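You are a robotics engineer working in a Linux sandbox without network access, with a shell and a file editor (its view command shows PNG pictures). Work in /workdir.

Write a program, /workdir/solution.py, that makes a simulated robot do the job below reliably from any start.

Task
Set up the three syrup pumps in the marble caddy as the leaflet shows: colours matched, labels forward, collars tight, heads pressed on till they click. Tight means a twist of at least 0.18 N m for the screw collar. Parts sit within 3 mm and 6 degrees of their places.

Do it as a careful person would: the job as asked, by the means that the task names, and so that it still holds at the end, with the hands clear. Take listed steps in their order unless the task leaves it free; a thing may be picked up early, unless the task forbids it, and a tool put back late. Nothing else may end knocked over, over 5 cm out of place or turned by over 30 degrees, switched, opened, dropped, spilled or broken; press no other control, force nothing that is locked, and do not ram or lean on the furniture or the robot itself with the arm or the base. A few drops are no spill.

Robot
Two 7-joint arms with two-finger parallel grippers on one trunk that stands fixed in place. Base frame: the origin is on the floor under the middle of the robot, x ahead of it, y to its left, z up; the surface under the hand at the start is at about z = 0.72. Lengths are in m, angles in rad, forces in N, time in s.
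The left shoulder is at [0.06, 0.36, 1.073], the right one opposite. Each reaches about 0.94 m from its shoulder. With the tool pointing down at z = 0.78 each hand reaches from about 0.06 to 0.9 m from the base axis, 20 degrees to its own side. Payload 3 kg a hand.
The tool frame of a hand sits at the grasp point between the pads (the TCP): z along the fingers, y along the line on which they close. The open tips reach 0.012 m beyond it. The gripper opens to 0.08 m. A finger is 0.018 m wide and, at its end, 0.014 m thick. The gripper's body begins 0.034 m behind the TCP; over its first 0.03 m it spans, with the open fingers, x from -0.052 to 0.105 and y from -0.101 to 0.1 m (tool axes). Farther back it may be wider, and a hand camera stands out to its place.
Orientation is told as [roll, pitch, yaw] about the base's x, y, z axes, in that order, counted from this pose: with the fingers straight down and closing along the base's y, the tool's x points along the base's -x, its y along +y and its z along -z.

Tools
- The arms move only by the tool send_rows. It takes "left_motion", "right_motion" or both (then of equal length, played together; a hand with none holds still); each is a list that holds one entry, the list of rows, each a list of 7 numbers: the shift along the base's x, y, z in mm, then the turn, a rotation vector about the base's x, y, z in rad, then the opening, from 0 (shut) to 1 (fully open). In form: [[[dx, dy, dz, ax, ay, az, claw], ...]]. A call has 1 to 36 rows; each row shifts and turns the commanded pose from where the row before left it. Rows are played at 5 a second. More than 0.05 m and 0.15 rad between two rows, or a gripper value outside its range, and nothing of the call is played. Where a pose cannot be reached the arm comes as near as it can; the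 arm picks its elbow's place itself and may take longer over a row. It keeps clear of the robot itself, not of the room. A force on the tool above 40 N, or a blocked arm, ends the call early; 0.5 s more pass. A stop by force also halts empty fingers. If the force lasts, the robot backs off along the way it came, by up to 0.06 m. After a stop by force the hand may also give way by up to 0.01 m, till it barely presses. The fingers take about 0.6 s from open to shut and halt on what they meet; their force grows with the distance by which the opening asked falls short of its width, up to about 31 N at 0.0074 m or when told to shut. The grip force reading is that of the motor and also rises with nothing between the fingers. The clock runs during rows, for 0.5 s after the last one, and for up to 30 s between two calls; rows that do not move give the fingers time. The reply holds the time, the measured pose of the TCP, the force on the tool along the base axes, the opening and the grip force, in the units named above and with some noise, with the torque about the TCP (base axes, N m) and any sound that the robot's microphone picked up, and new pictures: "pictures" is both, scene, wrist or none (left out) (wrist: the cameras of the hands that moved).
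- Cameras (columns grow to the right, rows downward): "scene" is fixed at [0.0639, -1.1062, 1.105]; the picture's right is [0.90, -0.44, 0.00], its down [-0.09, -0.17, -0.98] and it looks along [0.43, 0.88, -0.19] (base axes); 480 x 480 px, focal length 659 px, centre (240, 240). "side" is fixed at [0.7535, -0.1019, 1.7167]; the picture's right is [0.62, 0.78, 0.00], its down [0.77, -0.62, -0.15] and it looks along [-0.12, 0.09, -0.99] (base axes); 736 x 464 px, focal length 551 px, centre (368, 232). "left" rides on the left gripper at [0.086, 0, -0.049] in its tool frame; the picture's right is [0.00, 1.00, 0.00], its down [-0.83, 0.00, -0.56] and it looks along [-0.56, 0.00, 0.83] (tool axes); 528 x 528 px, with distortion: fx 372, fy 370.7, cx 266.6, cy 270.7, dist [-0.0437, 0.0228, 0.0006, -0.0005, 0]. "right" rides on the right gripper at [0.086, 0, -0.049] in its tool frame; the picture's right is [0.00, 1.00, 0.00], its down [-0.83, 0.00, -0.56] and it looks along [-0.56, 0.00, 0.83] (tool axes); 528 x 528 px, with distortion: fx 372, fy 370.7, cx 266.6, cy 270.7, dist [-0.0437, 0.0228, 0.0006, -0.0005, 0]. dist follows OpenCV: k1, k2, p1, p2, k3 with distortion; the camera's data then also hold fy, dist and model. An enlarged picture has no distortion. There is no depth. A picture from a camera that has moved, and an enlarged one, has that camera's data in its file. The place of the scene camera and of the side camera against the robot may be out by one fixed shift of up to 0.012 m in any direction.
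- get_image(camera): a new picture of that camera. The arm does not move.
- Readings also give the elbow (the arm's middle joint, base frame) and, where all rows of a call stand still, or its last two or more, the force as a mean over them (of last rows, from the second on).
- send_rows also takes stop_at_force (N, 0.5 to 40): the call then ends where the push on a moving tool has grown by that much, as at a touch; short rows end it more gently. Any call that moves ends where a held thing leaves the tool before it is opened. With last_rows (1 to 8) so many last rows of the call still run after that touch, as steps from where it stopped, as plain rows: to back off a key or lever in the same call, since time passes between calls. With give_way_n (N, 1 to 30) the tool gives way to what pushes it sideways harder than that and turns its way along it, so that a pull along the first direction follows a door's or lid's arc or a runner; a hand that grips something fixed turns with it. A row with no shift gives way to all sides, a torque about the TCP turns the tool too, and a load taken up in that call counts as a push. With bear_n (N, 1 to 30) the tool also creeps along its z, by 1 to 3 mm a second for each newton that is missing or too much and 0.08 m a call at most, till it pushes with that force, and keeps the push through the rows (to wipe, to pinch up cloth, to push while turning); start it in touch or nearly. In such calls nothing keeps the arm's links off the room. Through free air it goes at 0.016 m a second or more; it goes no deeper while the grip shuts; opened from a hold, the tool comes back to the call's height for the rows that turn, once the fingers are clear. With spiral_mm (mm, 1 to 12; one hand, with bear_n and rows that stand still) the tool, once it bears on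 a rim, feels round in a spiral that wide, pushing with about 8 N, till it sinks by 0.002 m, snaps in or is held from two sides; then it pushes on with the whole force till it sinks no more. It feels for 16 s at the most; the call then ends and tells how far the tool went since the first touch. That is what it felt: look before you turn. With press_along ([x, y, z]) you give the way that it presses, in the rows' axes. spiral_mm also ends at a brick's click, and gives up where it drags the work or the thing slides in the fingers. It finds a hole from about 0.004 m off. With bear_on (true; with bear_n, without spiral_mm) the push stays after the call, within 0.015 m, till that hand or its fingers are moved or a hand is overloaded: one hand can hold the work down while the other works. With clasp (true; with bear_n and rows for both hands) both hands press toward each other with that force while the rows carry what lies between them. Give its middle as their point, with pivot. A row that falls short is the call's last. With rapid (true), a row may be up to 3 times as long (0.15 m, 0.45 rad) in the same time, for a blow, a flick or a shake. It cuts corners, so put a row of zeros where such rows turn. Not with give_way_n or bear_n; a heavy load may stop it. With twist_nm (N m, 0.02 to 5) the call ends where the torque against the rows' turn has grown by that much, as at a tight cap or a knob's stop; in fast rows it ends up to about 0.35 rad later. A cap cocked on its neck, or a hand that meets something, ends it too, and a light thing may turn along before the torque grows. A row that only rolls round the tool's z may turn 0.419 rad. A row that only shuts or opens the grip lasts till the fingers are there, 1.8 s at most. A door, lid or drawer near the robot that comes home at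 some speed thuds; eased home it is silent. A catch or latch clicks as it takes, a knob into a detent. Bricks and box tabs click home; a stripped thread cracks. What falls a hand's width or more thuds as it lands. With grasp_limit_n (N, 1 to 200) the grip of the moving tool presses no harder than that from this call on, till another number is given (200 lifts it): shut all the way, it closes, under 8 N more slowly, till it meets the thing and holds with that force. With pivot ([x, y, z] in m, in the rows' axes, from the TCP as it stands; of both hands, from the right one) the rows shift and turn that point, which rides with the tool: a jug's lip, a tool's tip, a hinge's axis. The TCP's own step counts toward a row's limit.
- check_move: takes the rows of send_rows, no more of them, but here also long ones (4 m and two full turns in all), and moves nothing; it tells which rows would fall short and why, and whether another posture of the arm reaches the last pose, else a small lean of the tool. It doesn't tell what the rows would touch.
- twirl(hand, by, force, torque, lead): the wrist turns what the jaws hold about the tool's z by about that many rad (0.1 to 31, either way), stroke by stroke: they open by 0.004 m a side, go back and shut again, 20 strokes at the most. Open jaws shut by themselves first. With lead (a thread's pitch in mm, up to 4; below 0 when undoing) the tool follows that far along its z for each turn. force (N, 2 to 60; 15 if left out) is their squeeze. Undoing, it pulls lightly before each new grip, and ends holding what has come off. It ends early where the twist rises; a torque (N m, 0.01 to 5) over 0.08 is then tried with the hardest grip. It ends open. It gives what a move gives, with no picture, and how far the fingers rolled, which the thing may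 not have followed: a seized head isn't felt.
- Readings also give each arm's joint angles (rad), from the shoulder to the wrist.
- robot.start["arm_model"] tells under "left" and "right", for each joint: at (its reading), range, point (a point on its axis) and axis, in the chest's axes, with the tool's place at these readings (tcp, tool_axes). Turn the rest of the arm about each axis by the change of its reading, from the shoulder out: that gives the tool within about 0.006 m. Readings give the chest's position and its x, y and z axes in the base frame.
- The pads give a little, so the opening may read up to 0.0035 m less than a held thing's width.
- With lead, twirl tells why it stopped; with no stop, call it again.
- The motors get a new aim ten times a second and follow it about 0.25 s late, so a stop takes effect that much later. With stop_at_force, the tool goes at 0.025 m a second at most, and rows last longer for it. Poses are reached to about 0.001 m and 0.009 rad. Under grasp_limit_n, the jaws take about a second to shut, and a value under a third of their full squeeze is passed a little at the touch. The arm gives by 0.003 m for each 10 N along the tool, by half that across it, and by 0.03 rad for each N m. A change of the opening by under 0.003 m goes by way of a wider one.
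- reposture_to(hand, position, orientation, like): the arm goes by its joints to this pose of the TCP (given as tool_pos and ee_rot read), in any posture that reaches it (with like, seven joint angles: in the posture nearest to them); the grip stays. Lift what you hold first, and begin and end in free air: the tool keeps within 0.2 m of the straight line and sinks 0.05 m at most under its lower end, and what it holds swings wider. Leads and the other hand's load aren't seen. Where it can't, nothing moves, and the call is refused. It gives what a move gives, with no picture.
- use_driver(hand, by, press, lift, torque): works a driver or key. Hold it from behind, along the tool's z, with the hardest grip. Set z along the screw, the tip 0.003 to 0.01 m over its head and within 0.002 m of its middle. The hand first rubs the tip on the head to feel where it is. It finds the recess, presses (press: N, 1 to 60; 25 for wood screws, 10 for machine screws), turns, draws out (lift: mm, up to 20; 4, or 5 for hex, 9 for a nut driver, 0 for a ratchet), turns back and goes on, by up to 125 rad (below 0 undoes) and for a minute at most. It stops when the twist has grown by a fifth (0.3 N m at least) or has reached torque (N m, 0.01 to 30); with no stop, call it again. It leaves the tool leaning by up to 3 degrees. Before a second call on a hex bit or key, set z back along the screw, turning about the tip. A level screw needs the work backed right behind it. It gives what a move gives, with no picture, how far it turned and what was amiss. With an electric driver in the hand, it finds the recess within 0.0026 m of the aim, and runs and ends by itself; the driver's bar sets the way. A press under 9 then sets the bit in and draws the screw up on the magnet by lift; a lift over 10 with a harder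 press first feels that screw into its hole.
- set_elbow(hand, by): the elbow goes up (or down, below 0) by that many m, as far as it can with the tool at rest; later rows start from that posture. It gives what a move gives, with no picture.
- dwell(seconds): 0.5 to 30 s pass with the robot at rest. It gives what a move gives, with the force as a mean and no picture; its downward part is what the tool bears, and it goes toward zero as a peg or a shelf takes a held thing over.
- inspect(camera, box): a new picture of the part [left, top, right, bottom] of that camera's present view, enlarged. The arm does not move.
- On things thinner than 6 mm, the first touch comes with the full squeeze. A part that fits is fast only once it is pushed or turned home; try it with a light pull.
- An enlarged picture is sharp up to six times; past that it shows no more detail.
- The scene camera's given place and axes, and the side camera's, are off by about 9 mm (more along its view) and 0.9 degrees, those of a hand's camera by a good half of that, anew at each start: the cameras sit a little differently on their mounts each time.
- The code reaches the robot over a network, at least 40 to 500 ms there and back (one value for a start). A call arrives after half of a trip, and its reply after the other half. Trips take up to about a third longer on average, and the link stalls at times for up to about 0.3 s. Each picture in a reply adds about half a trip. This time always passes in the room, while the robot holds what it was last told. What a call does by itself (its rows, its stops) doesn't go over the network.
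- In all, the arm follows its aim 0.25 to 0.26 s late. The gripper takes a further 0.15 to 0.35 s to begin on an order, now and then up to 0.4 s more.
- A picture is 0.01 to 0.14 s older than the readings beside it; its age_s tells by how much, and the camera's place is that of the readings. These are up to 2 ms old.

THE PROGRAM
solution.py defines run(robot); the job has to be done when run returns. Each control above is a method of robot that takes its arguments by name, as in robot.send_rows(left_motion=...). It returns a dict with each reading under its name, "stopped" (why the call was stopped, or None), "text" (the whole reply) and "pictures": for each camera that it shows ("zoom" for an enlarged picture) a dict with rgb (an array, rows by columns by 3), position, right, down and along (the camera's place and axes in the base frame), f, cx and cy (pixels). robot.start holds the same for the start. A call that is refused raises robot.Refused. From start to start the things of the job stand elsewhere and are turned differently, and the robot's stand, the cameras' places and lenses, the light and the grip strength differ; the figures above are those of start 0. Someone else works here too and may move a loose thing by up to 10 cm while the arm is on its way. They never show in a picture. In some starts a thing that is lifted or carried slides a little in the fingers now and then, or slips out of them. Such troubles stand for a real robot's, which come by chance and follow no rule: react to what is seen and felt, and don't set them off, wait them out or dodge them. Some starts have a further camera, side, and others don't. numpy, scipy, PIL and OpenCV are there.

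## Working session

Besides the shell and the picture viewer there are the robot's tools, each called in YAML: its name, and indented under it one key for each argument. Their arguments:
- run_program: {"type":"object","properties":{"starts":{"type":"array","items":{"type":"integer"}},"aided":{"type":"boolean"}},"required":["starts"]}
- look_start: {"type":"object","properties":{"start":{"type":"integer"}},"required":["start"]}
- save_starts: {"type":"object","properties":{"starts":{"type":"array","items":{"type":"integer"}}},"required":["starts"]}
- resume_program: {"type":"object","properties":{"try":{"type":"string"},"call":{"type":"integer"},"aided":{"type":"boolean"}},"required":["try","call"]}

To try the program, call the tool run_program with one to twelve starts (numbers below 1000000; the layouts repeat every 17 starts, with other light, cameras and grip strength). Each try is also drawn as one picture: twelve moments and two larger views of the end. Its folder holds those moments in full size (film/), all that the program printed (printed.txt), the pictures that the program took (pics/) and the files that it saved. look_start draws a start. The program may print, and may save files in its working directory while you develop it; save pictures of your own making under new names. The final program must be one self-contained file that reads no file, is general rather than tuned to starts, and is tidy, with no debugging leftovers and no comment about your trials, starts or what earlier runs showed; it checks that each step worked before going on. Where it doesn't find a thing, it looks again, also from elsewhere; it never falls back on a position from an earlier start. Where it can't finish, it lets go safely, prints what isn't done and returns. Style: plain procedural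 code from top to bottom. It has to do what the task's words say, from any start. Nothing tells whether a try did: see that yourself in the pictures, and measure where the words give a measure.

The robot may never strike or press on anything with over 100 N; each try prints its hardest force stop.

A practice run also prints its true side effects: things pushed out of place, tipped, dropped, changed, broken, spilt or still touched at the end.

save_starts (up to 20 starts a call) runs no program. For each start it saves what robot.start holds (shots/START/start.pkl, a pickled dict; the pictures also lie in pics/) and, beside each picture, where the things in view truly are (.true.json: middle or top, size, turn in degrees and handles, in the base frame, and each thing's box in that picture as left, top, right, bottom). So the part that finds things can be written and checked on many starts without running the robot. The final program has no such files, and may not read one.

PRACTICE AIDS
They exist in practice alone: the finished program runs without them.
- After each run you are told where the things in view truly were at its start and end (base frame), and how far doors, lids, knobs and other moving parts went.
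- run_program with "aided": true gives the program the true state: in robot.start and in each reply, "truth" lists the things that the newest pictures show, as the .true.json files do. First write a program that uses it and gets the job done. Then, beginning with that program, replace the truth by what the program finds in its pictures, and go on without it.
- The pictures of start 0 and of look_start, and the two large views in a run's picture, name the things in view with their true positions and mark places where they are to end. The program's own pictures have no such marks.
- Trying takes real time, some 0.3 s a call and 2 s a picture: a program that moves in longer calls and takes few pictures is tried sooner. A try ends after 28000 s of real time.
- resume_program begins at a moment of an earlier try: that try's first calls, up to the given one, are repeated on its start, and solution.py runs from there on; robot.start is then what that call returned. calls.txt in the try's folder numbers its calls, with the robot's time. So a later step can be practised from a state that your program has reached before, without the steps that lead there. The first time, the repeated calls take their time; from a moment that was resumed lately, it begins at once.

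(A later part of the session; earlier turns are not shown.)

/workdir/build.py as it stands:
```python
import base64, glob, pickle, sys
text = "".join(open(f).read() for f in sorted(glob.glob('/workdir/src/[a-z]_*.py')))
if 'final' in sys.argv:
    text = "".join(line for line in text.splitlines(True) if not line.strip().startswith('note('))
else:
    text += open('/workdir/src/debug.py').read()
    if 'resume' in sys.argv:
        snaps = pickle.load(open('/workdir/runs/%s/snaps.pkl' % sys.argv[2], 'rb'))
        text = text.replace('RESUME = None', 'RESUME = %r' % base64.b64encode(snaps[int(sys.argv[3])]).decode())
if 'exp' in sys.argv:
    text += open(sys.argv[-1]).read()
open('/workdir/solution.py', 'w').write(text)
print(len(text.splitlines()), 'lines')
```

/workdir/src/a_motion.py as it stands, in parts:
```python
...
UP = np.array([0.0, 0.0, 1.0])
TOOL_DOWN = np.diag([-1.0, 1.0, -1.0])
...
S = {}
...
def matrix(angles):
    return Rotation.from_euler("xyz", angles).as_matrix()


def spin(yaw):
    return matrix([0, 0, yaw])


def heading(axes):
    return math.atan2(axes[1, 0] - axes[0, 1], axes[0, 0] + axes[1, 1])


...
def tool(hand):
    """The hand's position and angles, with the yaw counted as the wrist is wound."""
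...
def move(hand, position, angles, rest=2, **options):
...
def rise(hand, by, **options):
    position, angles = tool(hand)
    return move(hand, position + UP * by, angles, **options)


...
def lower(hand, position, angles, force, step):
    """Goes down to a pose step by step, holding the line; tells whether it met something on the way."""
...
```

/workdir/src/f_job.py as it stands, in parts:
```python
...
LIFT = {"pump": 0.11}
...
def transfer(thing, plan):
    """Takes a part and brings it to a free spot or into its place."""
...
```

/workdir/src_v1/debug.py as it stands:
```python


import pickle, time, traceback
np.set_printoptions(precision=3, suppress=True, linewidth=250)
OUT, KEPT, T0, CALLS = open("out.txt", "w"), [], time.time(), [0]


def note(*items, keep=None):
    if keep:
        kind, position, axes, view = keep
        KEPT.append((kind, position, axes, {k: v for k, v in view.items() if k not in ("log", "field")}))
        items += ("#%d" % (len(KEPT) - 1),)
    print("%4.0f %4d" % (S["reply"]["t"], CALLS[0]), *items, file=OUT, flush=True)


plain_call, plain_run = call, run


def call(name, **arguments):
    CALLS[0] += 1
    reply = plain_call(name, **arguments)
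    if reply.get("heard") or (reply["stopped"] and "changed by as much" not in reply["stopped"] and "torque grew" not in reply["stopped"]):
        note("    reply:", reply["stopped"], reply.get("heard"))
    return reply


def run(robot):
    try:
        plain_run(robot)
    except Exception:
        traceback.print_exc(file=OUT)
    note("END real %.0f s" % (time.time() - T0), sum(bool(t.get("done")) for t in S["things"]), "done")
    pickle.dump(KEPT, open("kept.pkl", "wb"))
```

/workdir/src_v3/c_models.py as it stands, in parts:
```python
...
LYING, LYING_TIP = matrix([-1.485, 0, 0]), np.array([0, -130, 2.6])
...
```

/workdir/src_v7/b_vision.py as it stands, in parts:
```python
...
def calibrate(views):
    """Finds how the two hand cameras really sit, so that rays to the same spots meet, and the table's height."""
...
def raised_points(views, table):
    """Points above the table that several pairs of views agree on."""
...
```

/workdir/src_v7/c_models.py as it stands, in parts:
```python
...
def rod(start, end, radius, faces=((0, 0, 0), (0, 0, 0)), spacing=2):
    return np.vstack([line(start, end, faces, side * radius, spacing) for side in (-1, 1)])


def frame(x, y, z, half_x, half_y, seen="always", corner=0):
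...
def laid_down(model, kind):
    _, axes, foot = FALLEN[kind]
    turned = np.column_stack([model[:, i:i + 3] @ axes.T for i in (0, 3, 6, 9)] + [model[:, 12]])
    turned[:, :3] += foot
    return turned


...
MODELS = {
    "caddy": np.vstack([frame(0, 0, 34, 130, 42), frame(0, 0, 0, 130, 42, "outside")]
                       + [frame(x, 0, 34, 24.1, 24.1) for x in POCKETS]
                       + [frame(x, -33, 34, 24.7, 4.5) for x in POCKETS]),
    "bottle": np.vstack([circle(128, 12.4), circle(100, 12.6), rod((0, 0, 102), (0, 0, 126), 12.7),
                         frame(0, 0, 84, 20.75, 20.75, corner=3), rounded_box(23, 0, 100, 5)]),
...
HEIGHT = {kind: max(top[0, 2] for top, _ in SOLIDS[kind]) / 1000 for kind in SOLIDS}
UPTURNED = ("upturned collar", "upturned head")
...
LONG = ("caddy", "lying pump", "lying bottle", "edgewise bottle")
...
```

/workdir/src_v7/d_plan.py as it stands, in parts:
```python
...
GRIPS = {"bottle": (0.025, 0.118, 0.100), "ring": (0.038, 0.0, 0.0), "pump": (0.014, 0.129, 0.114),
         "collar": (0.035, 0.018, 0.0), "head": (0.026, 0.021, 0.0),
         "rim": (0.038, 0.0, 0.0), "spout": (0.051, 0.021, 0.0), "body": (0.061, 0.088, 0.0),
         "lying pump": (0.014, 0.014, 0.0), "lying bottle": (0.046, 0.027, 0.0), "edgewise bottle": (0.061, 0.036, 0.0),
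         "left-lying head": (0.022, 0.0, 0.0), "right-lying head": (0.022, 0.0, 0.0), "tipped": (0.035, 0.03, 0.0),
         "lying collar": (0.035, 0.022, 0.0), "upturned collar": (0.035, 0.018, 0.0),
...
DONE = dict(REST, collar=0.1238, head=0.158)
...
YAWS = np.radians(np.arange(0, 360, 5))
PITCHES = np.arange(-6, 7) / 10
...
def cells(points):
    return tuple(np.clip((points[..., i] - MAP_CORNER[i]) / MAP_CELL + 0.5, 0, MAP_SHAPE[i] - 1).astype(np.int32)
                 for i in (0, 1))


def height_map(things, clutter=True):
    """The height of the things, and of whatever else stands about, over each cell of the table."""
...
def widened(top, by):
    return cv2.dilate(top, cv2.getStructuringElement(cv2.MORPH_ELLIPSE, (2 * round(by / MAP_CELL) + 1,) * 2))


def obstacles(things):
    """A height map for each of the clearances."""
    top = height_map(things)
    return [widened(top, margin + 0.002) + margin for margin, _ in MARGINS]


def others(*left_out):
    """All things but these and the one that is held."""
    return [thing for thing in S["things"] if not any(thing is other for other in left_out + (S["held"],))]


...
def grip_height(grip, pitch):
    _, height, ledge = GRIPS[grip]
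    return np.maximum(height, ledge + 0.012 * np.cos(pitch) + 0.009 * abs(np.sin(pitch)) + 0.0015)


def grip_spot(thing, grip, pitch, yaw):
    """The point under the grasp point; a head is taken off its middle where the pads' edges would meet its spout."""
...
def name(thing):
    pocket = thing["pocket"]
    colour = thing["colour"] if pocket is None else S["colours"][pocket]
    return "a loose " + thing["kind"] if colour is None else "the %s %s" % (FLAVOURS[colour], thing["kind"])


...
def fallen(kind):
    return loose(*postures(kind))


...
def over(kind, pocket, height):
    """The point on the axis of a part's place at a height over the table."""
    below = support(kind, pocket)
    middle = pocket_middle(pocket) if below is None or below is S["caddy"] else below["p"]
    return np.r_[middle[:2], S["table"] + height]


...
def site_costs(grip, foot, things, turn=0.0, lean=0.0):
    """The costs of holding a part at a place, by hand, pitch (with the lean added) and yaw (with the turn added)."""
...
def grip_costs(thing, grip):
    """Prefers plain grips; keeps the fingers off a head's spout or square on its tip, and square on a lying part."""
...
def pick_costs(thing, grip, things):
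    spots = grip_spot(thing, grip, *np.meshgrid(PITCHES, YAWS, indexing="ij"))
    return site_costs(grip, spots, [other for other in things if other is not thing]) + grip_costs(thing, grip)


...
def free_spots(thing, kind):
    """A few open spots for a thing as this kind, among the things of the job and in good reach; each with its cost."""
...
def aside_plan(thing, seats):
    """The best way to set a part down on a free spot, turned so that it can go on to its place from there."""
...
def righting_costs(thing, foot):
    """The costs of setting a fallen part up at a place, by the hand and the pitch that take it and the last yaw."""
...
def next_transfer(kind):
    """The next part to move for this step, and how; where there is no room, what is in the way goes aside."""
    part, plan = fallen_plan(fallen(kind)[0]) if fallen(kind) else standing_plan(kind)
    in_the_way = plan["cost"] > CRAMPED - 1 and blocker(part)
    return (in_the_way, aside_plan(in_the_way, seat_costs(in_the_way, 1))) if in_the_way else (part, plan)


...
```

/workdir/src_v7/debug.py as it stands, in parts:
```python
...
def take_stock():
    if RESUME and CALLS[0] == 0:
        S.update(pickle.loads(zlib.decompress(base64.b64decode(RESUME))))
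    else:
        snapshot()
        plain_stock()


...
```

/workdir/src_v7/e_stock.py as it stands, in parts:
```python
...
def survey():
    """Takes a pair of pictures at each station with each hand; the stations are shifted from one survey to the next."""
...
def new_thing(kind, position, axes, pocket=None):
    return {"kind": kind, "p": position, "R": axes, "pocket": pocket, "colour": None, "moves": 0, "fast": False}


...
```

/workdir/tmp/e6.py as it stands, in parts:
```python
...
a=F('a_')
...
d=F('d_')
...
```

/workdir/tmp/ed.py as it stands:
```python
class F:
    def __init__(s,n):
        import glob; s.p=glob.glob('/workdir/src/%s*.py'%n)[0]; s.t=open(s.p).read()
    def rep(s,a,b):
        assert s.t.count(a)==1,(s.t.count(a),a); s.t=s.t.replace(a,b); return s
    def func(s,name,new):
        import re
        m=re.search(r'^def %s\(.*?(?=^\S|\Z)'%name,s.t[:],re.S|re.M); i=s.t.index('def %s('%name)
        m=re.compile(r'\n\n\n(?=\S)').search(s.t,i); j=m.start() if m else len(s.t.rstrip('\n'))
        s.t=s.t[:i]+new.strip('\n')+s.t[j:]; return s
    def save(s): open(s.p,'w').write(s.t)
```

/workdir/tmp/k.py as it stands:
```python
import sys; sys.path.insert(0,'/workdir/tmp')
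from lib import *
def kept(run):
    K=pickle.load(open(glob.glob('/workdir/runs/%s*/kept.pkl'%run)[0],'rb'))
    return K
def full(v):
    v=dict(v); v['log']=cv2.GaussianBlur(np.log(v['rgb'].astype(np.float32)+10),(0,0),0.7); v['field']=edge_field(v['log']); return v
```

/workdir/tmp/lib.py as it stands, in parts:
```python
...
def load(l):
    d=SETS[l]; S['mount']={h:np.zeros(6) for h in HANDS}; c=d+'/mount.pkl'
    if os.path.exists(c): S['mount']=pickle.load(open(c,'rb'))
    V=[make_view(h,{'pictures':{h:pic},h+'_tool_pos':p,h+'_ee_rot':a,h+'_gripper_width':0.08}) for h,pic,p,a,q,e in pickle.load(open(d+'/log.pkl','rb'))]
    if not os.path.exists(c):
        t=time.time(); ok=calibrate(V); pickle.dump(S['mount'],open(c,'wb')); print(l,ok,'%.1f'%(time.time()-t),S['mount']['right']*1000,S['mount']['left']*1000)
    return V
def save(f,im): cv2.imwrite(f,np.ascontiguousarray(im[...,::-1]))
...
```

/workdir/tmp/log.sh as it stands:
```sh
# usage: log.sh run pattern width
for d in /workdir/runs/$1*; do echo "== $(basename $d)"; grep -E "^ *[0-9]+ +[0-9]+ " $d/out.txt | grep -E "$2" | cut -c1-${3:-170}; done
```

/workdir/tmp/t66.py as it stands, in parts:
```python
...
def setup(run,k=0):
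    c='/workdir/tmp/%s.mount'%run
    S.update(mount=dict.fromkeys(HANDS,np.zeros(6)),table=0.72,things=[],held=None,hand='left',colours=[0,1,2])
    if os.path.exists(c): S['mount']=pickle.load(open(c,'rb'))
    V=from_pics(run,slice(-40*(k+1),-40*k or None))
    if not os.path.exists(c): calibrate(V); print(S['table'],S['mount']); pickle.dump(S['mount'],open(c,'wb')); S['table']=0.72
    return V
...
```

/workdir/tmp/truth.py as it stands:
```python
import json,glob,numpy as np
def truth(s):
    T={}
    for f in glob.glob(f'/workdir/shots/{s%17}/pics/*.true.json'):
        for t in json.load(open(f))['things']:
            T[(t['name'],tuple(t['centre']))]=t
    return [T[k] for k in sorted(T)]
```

View /workdir/tmp/a.png

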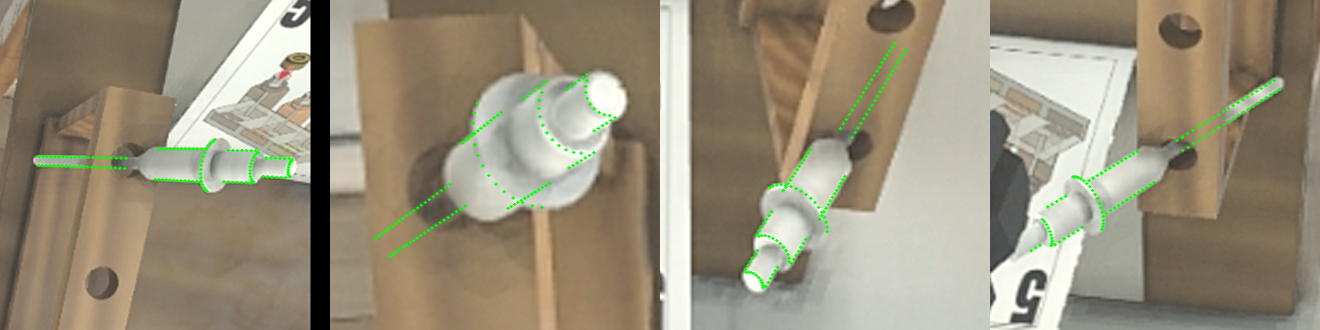

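```bash
cd /workdir/tmp; cat > e15.py <<'EOF'
from ed import F
F('c_').rep('''# How a dropped part may lie: what it is, its axes, and its foot from the point under the grasp point.
FALLEN = {"lying pump": ("pump", matrix([-1.485, 0, 0]), np.array([0, -130, 2.6])),
''','''# How a dropped part may lie: what it is, its axes, and its foot from the point under the grasp point.
# A leaning pump hangs in its hole of the rack, with its taper on the rim.
FALLEN = {"lying pump": ("pump", matrix([-1.485, 0, 0]), np.array([0, -130, 2.6])),
          "leaning pump": ("pump", matrix([-0.61, 0, 0]), np.array([0, -74.8, 46.5])),
''').rep('''MODELS.update({kind: laid''','''MODELS["leaning pump"] = laid_down(np.vstack([MODELS["pump"], rod((0, 0, 82), (0, 0, 106), 7.5)]), "leaning pump")
MODELS.update({kind: laid''').rep('''    "lying bottle": [(frame(0, -38, 46''','''    "leaning pump": [(frame(0, -4, 168, 12.3, 17), 130), (frame(0, -32, 140, 7.5, 12), 100)],
    "lying bottle": [(frame(0, -38, 46''').rep('''ROUND = ("ring"''','''LYING = [kind for kind in FALLEN if kind not in (*UPTURNED, "leaning pump")]
ROUND = ("ring"''').save()

F('e_').rep('''"lying pump": 0.85, "lying bottle"''','''"lying pump": 0.85, "leaning pump": 0.7, "lying bottle"''').save()

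F('d_').rep('''# How a lying part is raised: the grip that this ends in, the least pitch at which it is taken, and the lean on the way.
RAISING = {"pump": ("pump", 0.15, -1.485), "bottle": ("body", 0.45, -np.pi / 2),
           "collar": ("tipped", 0.55, -1.1), "head": ("tipped", 0.55, -1.1)}
''','''# To go aside, a long part may also be taken so much nearer to its foot, with the hand either way round.
ALONG = {"lying pump": (0, 0.035), "lying bottle": (0, 0.035, 0.07), "edgewise bottle": (0, 0.035, 0.07)}
GRIPS.update({(kind, shift): GRIPS[kind] for kind in ALONG for shift in ALONG[kind]})
# How a part is raised: the grip that this ends in, the least pitch at which it is taken, and the lean on the way.
RAISING = {"lying pump": ("pump", 0.15, -1.485), "leaning pump": ("pump", -1, 0),
           "lying bottle": ("body", 0.45, -np.pi / 2), "edgewise bottle": ("body", 0.45, -np.pi / 2)}
TIPPING = ("tipped", 0.55, -1.1)
''').rep('''def pose_costs(hand, positions, pitches, yaws, opening, maps, up_to=0.0):
    """How awkward each pose is for the arm and by its nearness to things; infinite where it can't be."""
    axes = Rotation.from_euler("xyz", np.c_[0 * yaws, pitches, yaws]).as_matrix() @ TOOL_DOWN
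''','''def tool_frames(pitches, yaws):
    return Rotation.from_euler("xyz", np.c_[0 * yaws, pitches, yaws]).as_matrix() @ TOOL_DOWN


def pose_costs(hand, positions, axes, yaws, opening, maps, up_to=0.0):
    """How awkward each pose is for the arm and by its nearness to things; infinite where it can't be."""
''').rep('''    if grip == "rim":
''','''    if isinstance(grip, tuple):
        return thing["p"] - thing["R"][:, 1] * grip[1]
    if grip == "rim":
''').func('grips','''
def grips(thing):
    kind = thing["kind"]
    spare = {"ring": ["rim"], "head": ["spout"], "upturned head": ["socket"]}
    return [kind] + spare.get(kind, [(kind, shift) for shift in ALONG.get(kind, ())])


def slope(thing):
    """The turn by which the hand leans along with a part."""
    return thing["R"] @ FALLEN["leaning pump"][1] @ thing["R"].T if thing["kind"] == "leaning pump" else np.eye(3)
''').rep('''def site_costs(grip, foot, things, turn=0.0, lean=0.0):''','''def site_costs(grip, foot, things, turn=0.0, lean=0.0, tilt=np.eye(3)):''').rep('''    maps = obstacles(things)
    costs = [pose_costs(hand, positions, pitches, yaws,''','''    axes, maps = tilt @ tool_frames(pitches, yaws), obstacles(things)
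    costs = [pose_costs(hand, positions, axes, yaws,''').rep('''    if grip in FALLEN and grip not in UPTURNED:
        return np.where((np.sin(YAWS - heading(thing["R"])) > 0.999) & (PITCHES[:, None] > -0.15), 0, np.inf)
    along = abs(np.cos(YAWS - heading(thing["R"])))
''','''    across, along = np.sin(YAWS - heading(thing["R"])), abs(np.cos(YAWS - heading(thing["R"])))
    if grip in LYING:
        return np.where((across > 0.999) & (PITCHES[:, None] > -0.15), 0, np.inf)
    if isinstance(grip, tuple):
        return np.where(abs(across) > 0.999, 1, np.inf)
''').rep('''    return site_costs(grip, spots, [other for other in things if other is not thing]) + grip_costs(thing, grip)
''','''    around = [other for other in things if other is not thing]
    return site_costs(grip, spots, around, tilt=slope(thing)) + grip_costs(thing, grip)
''').rep('''    kind = FALLEN[thing["kind"]][0]
    if thing["kind"] in UPTURNED:
        return np.where(PITCHES[:, None] == 0, site_costs(kind, foot, others(thing))[::-1], np.inf)
    grip, least_pitch, lean = RAISING[kind]
''','''    kind = thing["kind"]
    if kind in UPTURNED:
        return np.where(PITCHES[:, None] == 0, site_costs(FALLEN[kind][0], foot, others(thing))[::-1], np.inf)
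    grip, least_pitch, lean = RAISING.get(kind, TIPPING)
''').rep('''YAWS[picks[h, i].argmin()] if thing["kind"] in UPTURNED else heading(thing["R"]) + np.pi / 2''','''heading(thing["R"]) + np.pi / 2 if thing["kind"] in LYING else YAWS[picks[h, i].argmin()]''').rep('''    aside = aside_plan(thing, seats.min((0, 3))[..., None])
    return thing, aside if thing["moves"] < 2 and aside["cost"] + 5 < plan["cost"] else plan
''','''    if thing["kind"] == "leaning pump" or thing["moves"] > 1:
        return thing, plan
    aside = aside_plan(thing, seats.min((0, 3))[..., None])
    return thing, aside if aside["cost"] + 5 < plan["cost"] else plan
''').save()

F('e_').rep('''    axes = Rotation.from_euler("xyz", np.c_[0 * yaws, pitches, yaws]).as_matrix() @ TOOL_DOWN
''','''    axes = tool_frames(pitches, yaws)
''').rep('position + 0 * sight, pitches, yaws','position + 0 * sight, axes, yaws').save()

F('f_').rep('ROUNDS = 6','ROUNDS = 7').rep('LIFT = {"pump": 0.11}','LIFT = {"pump": 0.11, "leaning pump": 0.09}').rep('''    angles, height = np.array([0, pitch, yaw]), grip_height(grip, pitch)
''','''    angles = Rotation.from_matrix(spin(-yaw) @ slope(thing) @ matrix([0, pitch, yaw])).as_euler("xyz") + UP * yaw
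    height = grip_height(grip, pitch)
''').rep('"righting" in plan and kind in LONG','"righting" in plan and kind in RAISING').rep('''    rise(hand, LIFT.get(kind, 0.02), rest=1, stop_at_force=10)
''','''    point, angles = tool(hand)
    move(hand, point + (thing["R"][:, 2] * LIFT[kind] if kind in LIFT else UP * 0.02), angles, rest=1, stop_at_force=10)
''').rep('RAISING[FALLEN[S["held"]["kind"]][0]]','TIPPING').save()
EOF
python e15.py; cat > stage.py <<'EOF'


def stage(which):
    x, y, parts = {108: (0.689, -0.071, [(k, p) for k in ("bottle", "ring") for p in range(3)] + [("pump", 0), ("pump", 1)]),
                   109: (0.676, -0.022, [("bottle", 0), ("bottle", 2)])}[which]
    S["caddy"] = new_thing("caddy", np.array([x, y, 0.72]), spin(-np.pi / 2))
    S.update(things=[S["caddy"]], colours=[0, 1, 2], hold={"grip": "head"})
    for kind, pocket in parts:
        S["things"].append(new_thing(kind, over(kind, pocket, DONE[kind]), S["caddy"]["R"], pocket))
    S["extent"] = {108: (np.array([0.457, -0.344]), np.array([0.875, 0.208])), 109: (np.array([0.47, -0.219]), np.array([0.84, 0.253]))}[which]
EOF
cat > t67.py <<'EOF'
from t66 import *
import lib
exec(open('stage.py').read(),vars(lib))
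n=int(sys.argv[1]); V=setup('044_start%d'%n,int(sys.argv[2])); lib.stage(n)
lib.survey=lambda:V
lib.read_colours=lambda v:None
t0=time.time(); take_stock(); print('%.0fs'%(time.time()-t0))
th,pl=next_transfer('pump' if n==108 else 'bottle'); print(name(th),pl,'%.0fs'%(time.time()-t0))
pickle.dump(dict(S),open('S%d.pkl'%n,'wb'))
EOF
export OMP_NUM_THREADS=1 OPENBLAS_NUM_THREADS=1; (python t67.py 108 4 > o1.txt 2>&1 & python t67.py 109 0 > o2.txt 2>&1; wait); grep -v "collar\|head\|ring" o1.txt o2.txt | cut -c1-330
```

```text
o1.txt:  find caddy [0.95 0.64 0.61]
o1.txt:  stack the chocolate pump 0.92
o1.txt:  stack the caramel pump 0.94
o1.txt:  find pump [0.4  0.39 0.35 0.35 0.31 0.22]
o1.txt:  find lying pump [0.7  0.64 0.63 0.61 0.61 0.58 0.57 0.57 0.55 0.54]
o1.txt:  find leaning pump [0.93 0.23 0.21 0.2  0.17 0.17 0.16 0.16 0.15]
o1.txt:stock table 0.7200 [0, 1, 2] 
o1.txt:   a loose caddy [689.04 -70.1  720.  ] -90 
o1.txt:   the chocolate bottle [689.  14. 730.] -90 
o1.txt:   the caramel bottle [689. -71. 730.] -90 
o1.txt:   the vanilla bottle [ 689. -156.  730.] -90 
o1.txt:   the chocolate pump [689.  14. 746.] -90 
o1.txt:   the caramel pump [689. -71. 746.] -90 
o1.txt:   a loose leaning pump [872.63 167.39 720.  ] 179 
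o1.txt:63s
o1.txt:Traceback (most recent call last):
o1.txt:  File "/workdir/tmp/t67.py", line 8, in <module>
o1.txt:    th,pl=next_transfer('pump' if n==108 else 'bottle'); print(name(th),pl,'%.0fs'%(time.time()-t0))
o1.txt:          ~~~~~~~~~~~~~^^^^^^^^^^^^^^^^^^^^^^^^^^^^^^^^
o1.txt:  File "/workdir/src/d_plan.py", line 391, in next_transfer
o1.txt:    part, plan = fallen_plan(fallen(kind)[0]) if fallen(kind) else standing_plan(kind)
o1.txt:                 ~~~~~~~~~~~^^^^^^^^^^^^^^^^^
o1.txt:  File "/workdir/src/d_plan.py", line 358, in fallen_plan
o1.txt:    picks = pick_costs(thing, thing["kind"], others())
o1.txt:  File "/workdir/src/d_plan.py", line 263, in pick_costs
o1.txt:    return site_costs(grip, spots, around, tilt=slope(thing)) + grip_costs(thing, grip)
o1.txt:           ~~~~~~~~~~^^^^^^^^^^^^^^^^^^^^^^^^^^^^^^^^^^^^^^^^
o1.txt:  File "/workdir/src/d_plan.py", line 242, in site_costs
o1.txt:    positions = np.resize(foot, (len(yaws), 3)) + UP * grip_height(grip, pitches)[:, None]
o1.txt:                                                       ~~~~~~~~~~~^^^^^^^^^^^^^^^
o1.txt:  File "/workdir/src/d_plan.py", line 160, in grip_height
o1.txt:    _, height, ledge = GRIPS[grip]
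o1.txt:                       ~~~~~^^^^^^
o1.txt:KeyError: 'leaning pump'
o2.txt:  find caddy [1.09 0.77 0.75]
o2.txt:  stack the chocolate bottle 1.05
o2.txt:  stack the vanilla bottle 1.10
o2.txt:  find bottle [0.4  0.39 0.28 0.28 0.23 0.22 0.2 ]
o2.txt:  find lying bottle [1.04 0.7  0.61 0.46 0.45 0.43 0.41 0.32 0.3  0.27]
o2.txt:  find edgewise bottle [0.51 0.42 0.38 0.37 0.35 0.35 0.35 0.35 0.35 0.26]
o2.txt:  find pump [1.13 1.1  1.09 0.57 0.48 0.48 0.4  0.38]
o2.txt:stock table 0.7200 [0, 1, 2] 
o2.txt:   a loose caddy [674.92 -21.73 720.  ] -90 
o2.txt:   the chocolate bottle [676.  63. 730.] -90 
o2.txt:   the vanilla bottle [ 676. -107.  730.] -90 
o2.txt:   a loose lying bottle [781.08  53.6  720.  ] 167 
o2.txt:   a loose pump [630.13 252.86 728.  ] 0 
o2.txt:   a loose pump [695.07 252.7  728.  ] 0 
o2.txt:   a loose pump [760.01 253.04 728.  ] 0 
o2.txt:64s
o2.txt:a loose lying bottle {'cost': np.float64(49.80777732628297), 'hand': 'left', 'pitch': np.float64(-0.2), 'grip': ('lying bottle', 0.035), 'pick_yaw': np.float64(4.4505895925855405), 'place_yaw': np.float64(4.799655442984406), 'spot': array([0.45, 0.17, 0.72])} 66s
```

```bash
cd /workdir/tmp; cat > e16.py <<'EOF'
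from ed import F
F('d_').rep('''"socket": (0.022, 0.0, 0.011)}''','''"socket": (0.022, 0.0, 0.011), "leaning pump": (0.014, 0.1535, 0.0)}''').save()
EOF
python e16.py; cat > t68.py <<'EOF'
from lib import *
S.update(pickle.load(open('S108.pkl','rb')))
print(next_transfer('pump')[1])
S.update(pickle.load(open('S109.pkl','rb')))
th=fallen('bottle')[0]
for g in grips(th):
    c=pick_costs(th,g,others()); print(g,c.min(),np.unravel_index(c.argmin(),c.shape))
C=S['clutter']; n=C[(abs(C[:,1]-0.08)<0.1)&(C[:,0]>0.6)&(C[:,0]<0.95)]
for x in np.arange(0.6,0.95,0.02):
    m=n[(n[:,0]>=x)&(n[:,0]<x+0.02)]
    if len(m): print('%.2f'%x,len(m),m[:,1].min().round(3),m[:,1].max().round(3),m[:,2].max().round(3))
print(free_spots(th,th['kind']),free_spots(th,'bottle'))
print([righting_costs(th,s).min() for s,c in free_spots(th,'bottle')])
S['clutter']=C[:0]
for g in grips(th):
    c=pick_costs(th,g,others()); print('no clutter',g,c.min(),np.unravel_index(c.argmin(),c.shape))
EOF
OMP_NUM_THREADS=1 python t68.py | sed 's/np.float64//g; s/np.int64//g'
```

```text
Traceback (most recent call last):
  File "/workdir/tmp/t68.py", line 2, in <module>
    S.update(pickle.load(open('S108.pkl','rb')))
                         ~~~~^^^^^^^^^^^^^^^^^
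FileNotFoundError: [Errno 2] No such file or directory: 'S108.pkl'
```

```bash
cd /workdir/tmp; export OMP_NUM_THREADS=1 OPENBLAS_NUM_THREADS=1; (python t67.py 108 3 > o1.txt 2>&1 &) ; sed -i '2,3d' t68.py; python t68.py | sed 's/np.float64//g; s/np.int64//g'
```

```text
lying bottle inf ((0), (0), (0))
('lying bottle', 0) inf ((0), (0), (0))
('lying bottle', 0.035) 42.75238390504364 ((1), (4), (51))
('lying bottle', 0.07) inf ((0), (0), (0))
0.62 1 0.042 0.042 0.768
0.70 1 0.096 0.096 0.768
0.82 5 0.054 0.102 0.756
0.86 1 0.096 0.096 0.744
0.88 22 0.012 0.18 0.738
0.90 310 -0.018 0.18 0.78
0.92 478 -0.018 0.18 0.804
0.94 196 -0.018 0.18 0.828
[(array([0.45, 0.17, 0.72]), (0.1756383017726751)), (array([ 0.41, -0.19,  0.72]), (inf)), (array([ 0.41, -0.19,  0.72]), (inf))] [(array([0.41, 0.2 , 0.72]), (0.1996405036880801)), (array([ 0.48, -0.13,  0.72]), (1.1040633319886206)), (array([0.49, 0.15, 0.72]), (1.419042769846448))]
[(4.655641479303991), (4.667595882139087), (4.6549677319308165)]
no clutter lying bottle inf ((0), (0), (0))
no clutter ('lying bottle', 0) inf ((0), (0), (0))
no clutter ('lying bottle', 0.035) 3.6329767710665144 ((1), (2), (51))
no clutter ('lying bottle', 0.07) 2.5528614959350415 ((1), (5), (51))
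```

```bash
cd /workdir/tmp; export OMP_NUM_THREADS=1 OPENBLAS_NUM_THREADS=1; cat > e17.py <<'EOF'
from ed import F
F('e_').rep('''    points, top = raised_points(views, S["table"]), height_map(S["things"], clutter=False)
    fringe = np.where(widened(top, 0.03)[cells(points)] > 0, S["table"] + 0.025, 0)
    S["clutter"] = points[points[:, 2] > np.maximum(widened(top, 0.016)[cells(points)] + 0.012, fringe)]
''','''    S["clutter"] = find_clutter(views)
''').rep('''def take_stock():''','''def find_clutter(views):
    """The raised points that belong to no known thing; lying glass throws false ones farther than the rest does."""
    points, top = raised_points(views, S["table"]), height_map(S["things"], clutter=False)
    top = np.maximum(top, widened(height_map(fallen("bottle"), clutter=False), 0.02))
    fringe = np.where(widened(top, 0.03)[cells(points)] > 0, S["table"] + 0.025, 0)
    return points[points[:, 2] > np.maximum(widened(top, 0.016)[cells(points)] + 0.012, fringe)]


def take_stock():''').save()
EOF
python e17.py; python t67.py 109 4 > o2.txt 2>&1; tail -qn1 o1.txt o2.txt | sed 's/np.float64//g'; grep "leaning pump \[" o1.txt
cat stage.py > x12.py; cat >> x12.py <<'EOF'


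def do_job():
    pumps = [t for t in S["robot"].start.get("truth", []) if "pump" in str(t.get("name"))]
    if S["caddy"] is None:
        S["which"] = 108 if S["robot"].start["t"] > 1500 else 109
        stage(S["which"])
        views = survey()
        calibrate(views)
        S["table"] = 0.72
        plain = globals()["survey"]
        globals()["survey"] = lambda: views
        try:
            take_stock()
        finally:
            globals()["survey"] = plain
    else:
        take_stock()
    kind = "pump" if S["which"] == 108 else "bottle"
    for _ in range(6):
        if not fallen(kind):
            return
        if kind == "bottle":
            globals()["take_stock"] = lambda: None
        transfer(*next_transfer(kind))


ROUNDS = 1
EOF
cd ..; python build.py exp tmp/x12.py
```

```text
a loose leaning pump {'cost': (7.134519637666154), 'hand': 'left', 'pitch': (-0.5), 'grip': 'leaning pump', 'righting': True, 'pick_yaw': (6.021385919380437), 'place_yaw': (5.061454830783556), 'pocket': 2} 64s
a loose lying bottle {'cost': (10.492851273474665), 'hand': 'left', 'pitch': (0.1), 'grip': ('lying bottle', 0.07), 'pick_yaw': (1.3089969389957472), 'place_yaw': (7.0685834705770345), 'spot': array([0.45, 0.17, 0.72])} 66s
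  find leaning pump [0.9  0.28 0.22 0.2  0.16 0.16 0.16 0.15 0.14]
   a loose leaning pump [872.7  167.06 720.  ] 179 
1936 lines
```

resume_program:
  try: "044_start108"
  call: 679
  aided: true

```text
start 108: the program ran to its end; ended at 1748 s after 58 calls; force stops 0; side effects: none; picture: runs/045_start108/film.png
truly, at the start (base frame, m): marble syrup caddy middle [0.689, -0.07, 0.737], turned -90.0 degrees; square chocolate bottle middle [0.486, -0.068, 0.784], turned 109.0 degrees; brown neck ring middle [0.825, -0.143, 0.724], turned 51.0 degrees; syrup pump middle [0.745, 0.208, 0.801], turned -91.0 degrees; square caramel bottle middle [0.82, 0.123, 0.784], turned 171.0 degrees; orange neck ring middle [0.606, 0.075, 0.724], turned 9.0 degrees; syrup pump middle [0.81, 0.206, 0.801], turned -91.0 degrees; square vanilla bottle middle [0.839, 0.033, 0.784], turned -65.0 degrees; yellow neck ring middle [0.588, -0.238, 0.724], turned 110.0 degrees; syrup pump middle [0.875, 0.205, 0.801], turned -91.0 degrees; screw collar middle [0.596, -0.065, 0.729], turned 46.0 degrees; pump head middle [0.813, -0.202, 0.732], turned -85.0 degrees; screw collar middle [0.787, -0.042, 0.729], turned -131.0 degrees; pump head middle [0.457, 0.001, 0.732], turned 66.0 degrees; screw collar middle [0.46, -0.344, 0.729], turned -48.0 degrees; pump head middle [0.463, -0.199, 0.732], turned -42.0 degrees
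truly, at the end (base frame, m): marble syrup caddy middle [0.689, -0.071, 0.737], turned -90.0 degrees; square chocolate bottle middle [0.689, 0.014, 0.794], turned -92.0 degrees; brown neck ring middle [0.688, 0.014, 0.834], turned 21.0 degrees; syrup pump middle [0.688, 0.014, 0.819], turned -113.0 degrees; square caramel bottle middle [0.689, -0.071, 0.794], turned -90.0 degrees; orange neck ring middle [0.689, -0.072, 0.834], turned 74.0 degrees; syrup pump middle [0.689, -0.071, 0.819], turned -116.0 degrees; square vanilla bottle middle [0.688, -0.155, 0.794], turned -91.0 degrees; yellow neck ring middle [0.688, -0.155, 0.834], turned 115.0 degrees; syrup pump middle [0.874, 0.201, 0.825], turned -78.0 degrees; screw collar middle [0.596, -0.065, 0.729], turned 46.0 degrees; pump head middle [0.401, 0.168, 0.732], turned -46.0 degrees; screw collar middle [0.409, 0.086, 0.729], turned -132.0 degrees; pump head middle [0.457, 0.001, 0.732], turned 66.0 degrees; screw collar middle [0.46, -0.344, 0.729], turned -48.0 degrees; pump head middle [0.463, -0.199, 0.732], turned -42.0 degrees
the fingers met something beside a loose leaning pump
not done: the pump in pocket 3
not done: the collar in pocket 1
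not done: the collar in pocket 2
not done: the collar in pocket 3
not done: the head in pocket 1
not done: the head in pocket 2
not done: the head in pocket 3
```

```bash
cd /workdir; sh tmp/log.sh 045 "transfer|confirm|TROUBLE|END|down|shut|reply|hold|insert|placed|left " 260; grep -A12 Traceback runs/045*/out.txt
```

```text
== 045_start108
1641   29   travel left [0.46  0.275 1.08 ] [ 0.   0.4 -0. ] miss [ 0.4  0.6 -0.3] [-0.002  0.005 -0.002] [0.099, -0.175, 0.07, 2.197, 0.079, 1.517, 0.145]
1691   48 transfer a loose leaning pump [0.873 0.167 0.72 ] {'cost': 7.02, 'hand': 'left', 'pitch': -0.5, 'grip': 'leaning pump', 'righting': True, 'pick_yaw': 6.02, 'place_yaw': 5.06, 'pocket': 2}
1730   50   travel left [0.873 0.167 0.958] [ 0.622 -0.287 -0.509] miss [-0.224 -0.65   0.   ] [-0.002 -0.003  0.005] [0.548, 0.946, -0.382, 1.117, -0.384, 0.794, 0.188]
1730   50   confirm a loose leaning pump 0.68 0.68 [0.873 0.167 0.72 ] shift [ 0.427 -0.419  0.   ] 3.6 #0
1730   50 transfer a loose leaning pump [0.873 0.167 0.72 ] {'cost': 7.36, 'hand': 'left', 'pitch': -0.5, 'grip': 'leaning pump', 'righting': True, 'pick_yaw': 6.02, 'place_yaw': 5.06, 'pocket': 2}
1732   52   travel left [0.873 0.167 0.958] [ 0.605 -0.255 -0.493] miss [ 0.749 -0.832  0.6  ] [ 0.004  0.002 -0.003] [0.531, 0.974, -0.365, 1.049, -0.361, 0.864, 0.15]
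1732   52   confirm a loose leaning pump 0.70 0.70 [0.873 0.167 0.72 ] shift [-0.051 -0.135  0.   ] -0.7 #1
1736   53   confirm a loose leaning pump 0.80 0.84 [0.873 0.167 0.72 ] shift [-0.13   0.088  0.   ] 0.5 #2
1737   54 TROUBLE the fingers met something beside a loose leaning pump 
1748   58 END real 1393 s cpu 74 8 done
```

```bash
cd /workdir/tmp; cat > e18.py <<'EOF'
from ed import F
F('f_').rep('''    height = grip_height(grip, pitch)
    was,''','''    height, way = grip_height(grip, pitch), slope(thing)[:, 2]
    was,''').rep('''UP * (height + 0.085)''','''UP * height + way * 0.085''').rep('''    above = grip_spot(thing, grip, pitch, yaw) + UP * (HEIGHT[kind] + 0.017 + 0.009 * abs(pitch))
''','''    gap = HEIGHT[kind] - height + 0.017 + 0.009 * abs(pitch)
    above = grip_spot(thing, grip, pitch, yaw) + UP * height + way * gap
''').rep('''    if lower(hand, point + UP * 0.002, angles, 3, 0.008):
''','''    if kind == "leaning pump":
        move(hand, point, angles, stop_at_force=3)
    elif lower(hand, point + UP * 0.002, angles, 3, 0.008):
''').rep('''point + (thing["R"][:, 2] * LIFT[kind] if kind in LIFT else UP * 0.02), angles''','''point + way * LIFT.get(kind, 0.02), angles''').save()
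EOF
python e18.py; cd ..; python build.py exp tmp/x12.py
```

```text
1939 lines
```

resume_program:
  try: "044_start108"
  call: 679
  aided: true

```text
start 108: the program ran to its end; ended at 1801 s after 94 calls; force stops 0; side effects: none; picture: runs/046_start108/film.png
truly, at the start (base frame, m): marble syrup caddy middle [0.689, -0.07, 0.737], turned -90.0 degrees; square chocolate bottle middle [0.486, -0.068, 0.784], turned 109.0 degrees; brown neck ring middle [0.825, -0.143, 0.724], turned 51.0 degrees; syrup pump middle [0.745, 0.208, 0.801], turned -91.0 degrees; square caramel bottle middle [0.82, 0.123, 0.784], turned 171.0 degrees; orange neck ring middle [0.606, 0.075, 0.724], turned 9.0 degrees; syrup pump middle [0.81, 0.206, 0.801], turned -91.0 degrees; square vanilla bottle middle [0.839, 0.033, 0.784], turned -65.0 degrees; yellow neck ring middle [0.588, -0.238, 0.724], turned 110.0 degrees; syrup pump middle [0.875, 0.205, 0.801], turned -91.0 degrees; screw collar middle [0.596, -0.065, 0.729], turned 46.0 degrees; pump head middle [0.813, -0.202, 0.732], turned -85.0 degrees; screw collar middle [0.787, -0.042, 0.729], turned -131.0 degrees; pump head middle [0.457, 0.001, 0.732], turned 66.0 degrees; screw collar middle [0.46, -0.344, 0.729], turned -48.0 degrees; pump head middle [0.463, -0.199, 0.732], turned -42.0 degrees
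truly, at the end (base frame, m): marble syrup caddy middle [0.689, -0.071, 0.737], turned -90.0 degrees; square chocolate bottle middle [0.689, 0.014, 0.794], turned -92.0 degrees; brown neck ring middle [0.688, 0.014, 0.834], turned 21.0 degrees; syrup pump middle [0.688, 0.014, 0.819], turned -113.0 degrees; square caramel bottle middle [0.689, -0.071, 0.794], turned -90.0 degrees; orange neck ring middle [0.689, -0.072, 0.834], turned 74.0 degrees; syrup pump middle [0.689, -0.071, 0.819], turned -116.0 degrees; square vanilla bottle middle [0.688, -0.155, 0.794], turned -91.0 degrees; yellow neck ring middle [0.688, -0.155, 0.834], turned 115.0 degrees; syrup pump middle [0.69, -0.156, 0.819], turned -116.0 degrees; screw collar middle [0.596, -0.065, 0.729], turned 46.0 degrees; screw collar middle [0.409, 0.086, 0.729], turned -132.0 degrees; pump head middle [0.457, 0.001, 0.732], turned 66.0 degrees; screw collar middle [0.46, -0.344, 0.729], turned -48.0 degrees; pump head middle [0.463, -0.199, 0.732], turned -42.0 degrees; dark post middle [0.592, -0.476, 0.786], turned -90.0 degrees
not done: the collar in pocket 1
not done: the collar in pocket 2
not done: the collar in pocket 3
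not done: the head in pocket 1
not done: the head in pocket 2
not done: the head in pocket 3
```

```bash
cd /workdir; sh tmp/log.sh 046 "transfer|confirm|TROUBLE|END|down|shut|reply|hold|insert|placed" 200; grep -A12 Traceback runs/046*/out.txt; python build.py final; awk 'length>120{print FILENAME": "FNR": "length}' solution.py; sed -n '/^def take(/,/^def let_go/p' solution.py
```

```text
== 046_start108
1691   48 transfer a loose leaning pump [0.873 0.167 0.72 ] {'cost': 7.01, 'hand': 'left', 'pitch': -0.5, 'grip': 'leaning pump', 'righting': True, 'pick_yaw': 6.02, 'place_yaw': 5.06, 'pocket': 2}
1730   50   confirm a loose leaning pump 0.90 0.90 [0.873 0.167 0.72 ] shift [ 0.427 -0.231  0.   ] -3.8 #0
1730   50 transfer a loose leaning pump [0.873 0.167 0.72 ] {'cost': 6.74, 'hand': 'left', 'pitch': -0.4, 'grip': 'leaning pump', 'righting': True, 'pick_yaw': 6.02, 'place_yaw': 5.41, 'pocket': 2}
1732   52   confirm a loose leaning pump 0.93 0.93 [0.873 0.167 0.72 ] shift [-0.082 -0.082  0.   ] 0.5 #1
1736   53   confirm a loose leaning pump 0.92 0.82 [0.873 0.167 0.72 ] shift [ 0.286 -0.234  0.   ] 4.9 #2
1743   58   down [-0.609 -0.537  0.2  ] [-1.3, -0.2, -0.3]
1744   59   shut 0.0128 40.8
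1755   63   hold 0.0 0.84 0.84 0.0128 #3
1755   63   confirm the vanilla bottle 1.27 1.27 [ 0.689 -0.155  0.73 ] shift [-0.245  0.974  0.   ] 0.0 #4
1757   64   hold 0.0 0.92 0.92 0.0128 #5
1757   64   confirm the vanilla bottle 1.35 1.30 [ 0.689 -0.155  0.73 ] shift [-0.036 -0.134  0.   ] 0.0 #6
1786   90   insert [0. 0.] [ 0.543 -0.243]
1791   92   confirm the vanilla pump 0.88 0.88 [ 0.69  -0.156  0.746] shift [ 1.004 -0.73   0.   ] 0.0 #7
1791   92   placed [ 1.547 -0.974] -127.6
1801   94 END real 380 s cpu 75 9 done
1800 lines
def take(thing, plan):
    """Looks at a part from close by and takes it; False if it stands so differently that the plan no longer fits."""
    hand, grip, kind = plan["hand"], plan["grip"], thing["kind"]
    pitch, yaw = plan["pitch"], unwind(hand, thing["p"], plan["pick_yaw"])
    angles = Rotation.from_matrix(spin(-yaw) @ slope(thing) @ matrix([0, pitch, yaw])).as_euler("xyz") + UP * yaw
    height, way = grip_height(grip, pitch), slope(thing)[:, 2]
    was, was_heading = thing["p"], heading(thing["R"])
    S["claw"][hand] = (GRIPS[grip][0] + JAW_ROOM) / 0.08
    above = grip_spot(thing, grip, pitch, yaw) + UP * height + way * 0.085
    views = [make_view(hand, travel(hand, above, angles, rest=3, pictures="wrist"))]
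    confirm(thing, views, 0.004)
    if np.linalg.norm(thing["p"] - was) > 0.004 or abs(wrap(heading(thing["R"]) - was_heading)) > 0.06:
        return False
    gap = HEIGHT[kind] - height + 0.017 + 0.009 * abs(pitch)
    above = grip_spot(thing, grip, pitch, yaw) + UP * height + way * gap
    views.append(make_view(hand, move(hand, above, angles, rest=3, stop_at_force=4, pictures="wrist")))
    confirm(thing, views, 0.0015)
    point = grip_spot(thing, grip, pitch, yaw) + UP * height
    if kind == "leaning pump":
        move(hand, point, angles, stop_at_force=3)
    elif lower(hand, point + UP * 0.002, angles, 3, 0.008):
        raise Trouble("the fingers met something beside " + name(thing))
    settle(hand, point, angles, 0.0006)
    shut_on(hand, thing, grip, 10 if grip == "spout" else FULL_GRIP)
    S.update(held=thing, hold={"grip": grip, "origin": (point, angles)})
    off_middle = (thing["p"] - point) @ spin(yaw)[:, 1]
    if "righting" in plan and kind in RAISING:
        count_as_upright(thing)
    record_hold(hand, thing["p"], thing["R"])
    S["hold"]["offset"][1] = off_middle
    point, angles = tool(hand)
    move(hand, point + way * LIFT.get(kind, 0.02), angles, rest=1, stop_at_force=10)
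    carry(hand)
    return True


def let_go(hand):
```

```bash
cd /workdir; python build.py final; grep -n "note\|truth\|open(\|pickle" solution.py; python - <<'EOF'
import ast,builtins,re
t=open('/workdir/solution.py').read(); m=ast.parse(t); exec(compile(t,'s','exec'),{})
top=set()
for n in m.body:
    if isinstance(n,(ast.FunctionDef,ast.ClassDef)): top.add(n.name)
    elif isinstance(n,ast.Assign):
        for x in n.targets: top|={y.id for y in ast.walk(x) if isinstance(y,ast.Name)}
    elif isinstance(n,(ast.Import,ast.ImportFrom)): top|={(a.asname or a.name) for a in n.names}
print('unused',[k for k in top if len(re.findall(r'\b%s\b'%k,t))<2])
for n in m.body:
    if isinstance(n,ast.FunctionDef):
        st={y.id for y in ast.walk(n) if isinstance(y,ast.Name) and isinstance(y.ctx,ast.Store)}|{y.arg for y in ast.walk(n) if isinstance(y,ast.arg)}|{y.name for y in ast.walk(n) if isinstance(y,(ast.FunctionDef,ast.ExceptHandler)) and y is not n}
        ld={y.id for y in ast.walk(n) if isinstance(y,ast.Name) and isinstance(y.ctx,ast.Load)}
        u=ld-st-top-set(dir(builtins)); w=st-ld-{'_',None}
        if u or w: print(n.name,'undefined',u,'unused',w)
EOF
rm -rf src_v8; cp -r src src_v8; cp solution.py tmp/final_v8.py; md5sum solution.py; pgrep -fa t67
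```

```text
1800 lines
unused ['run']
7fd2c87ec84741b9eb68b4153b1efa34  solution.py
```

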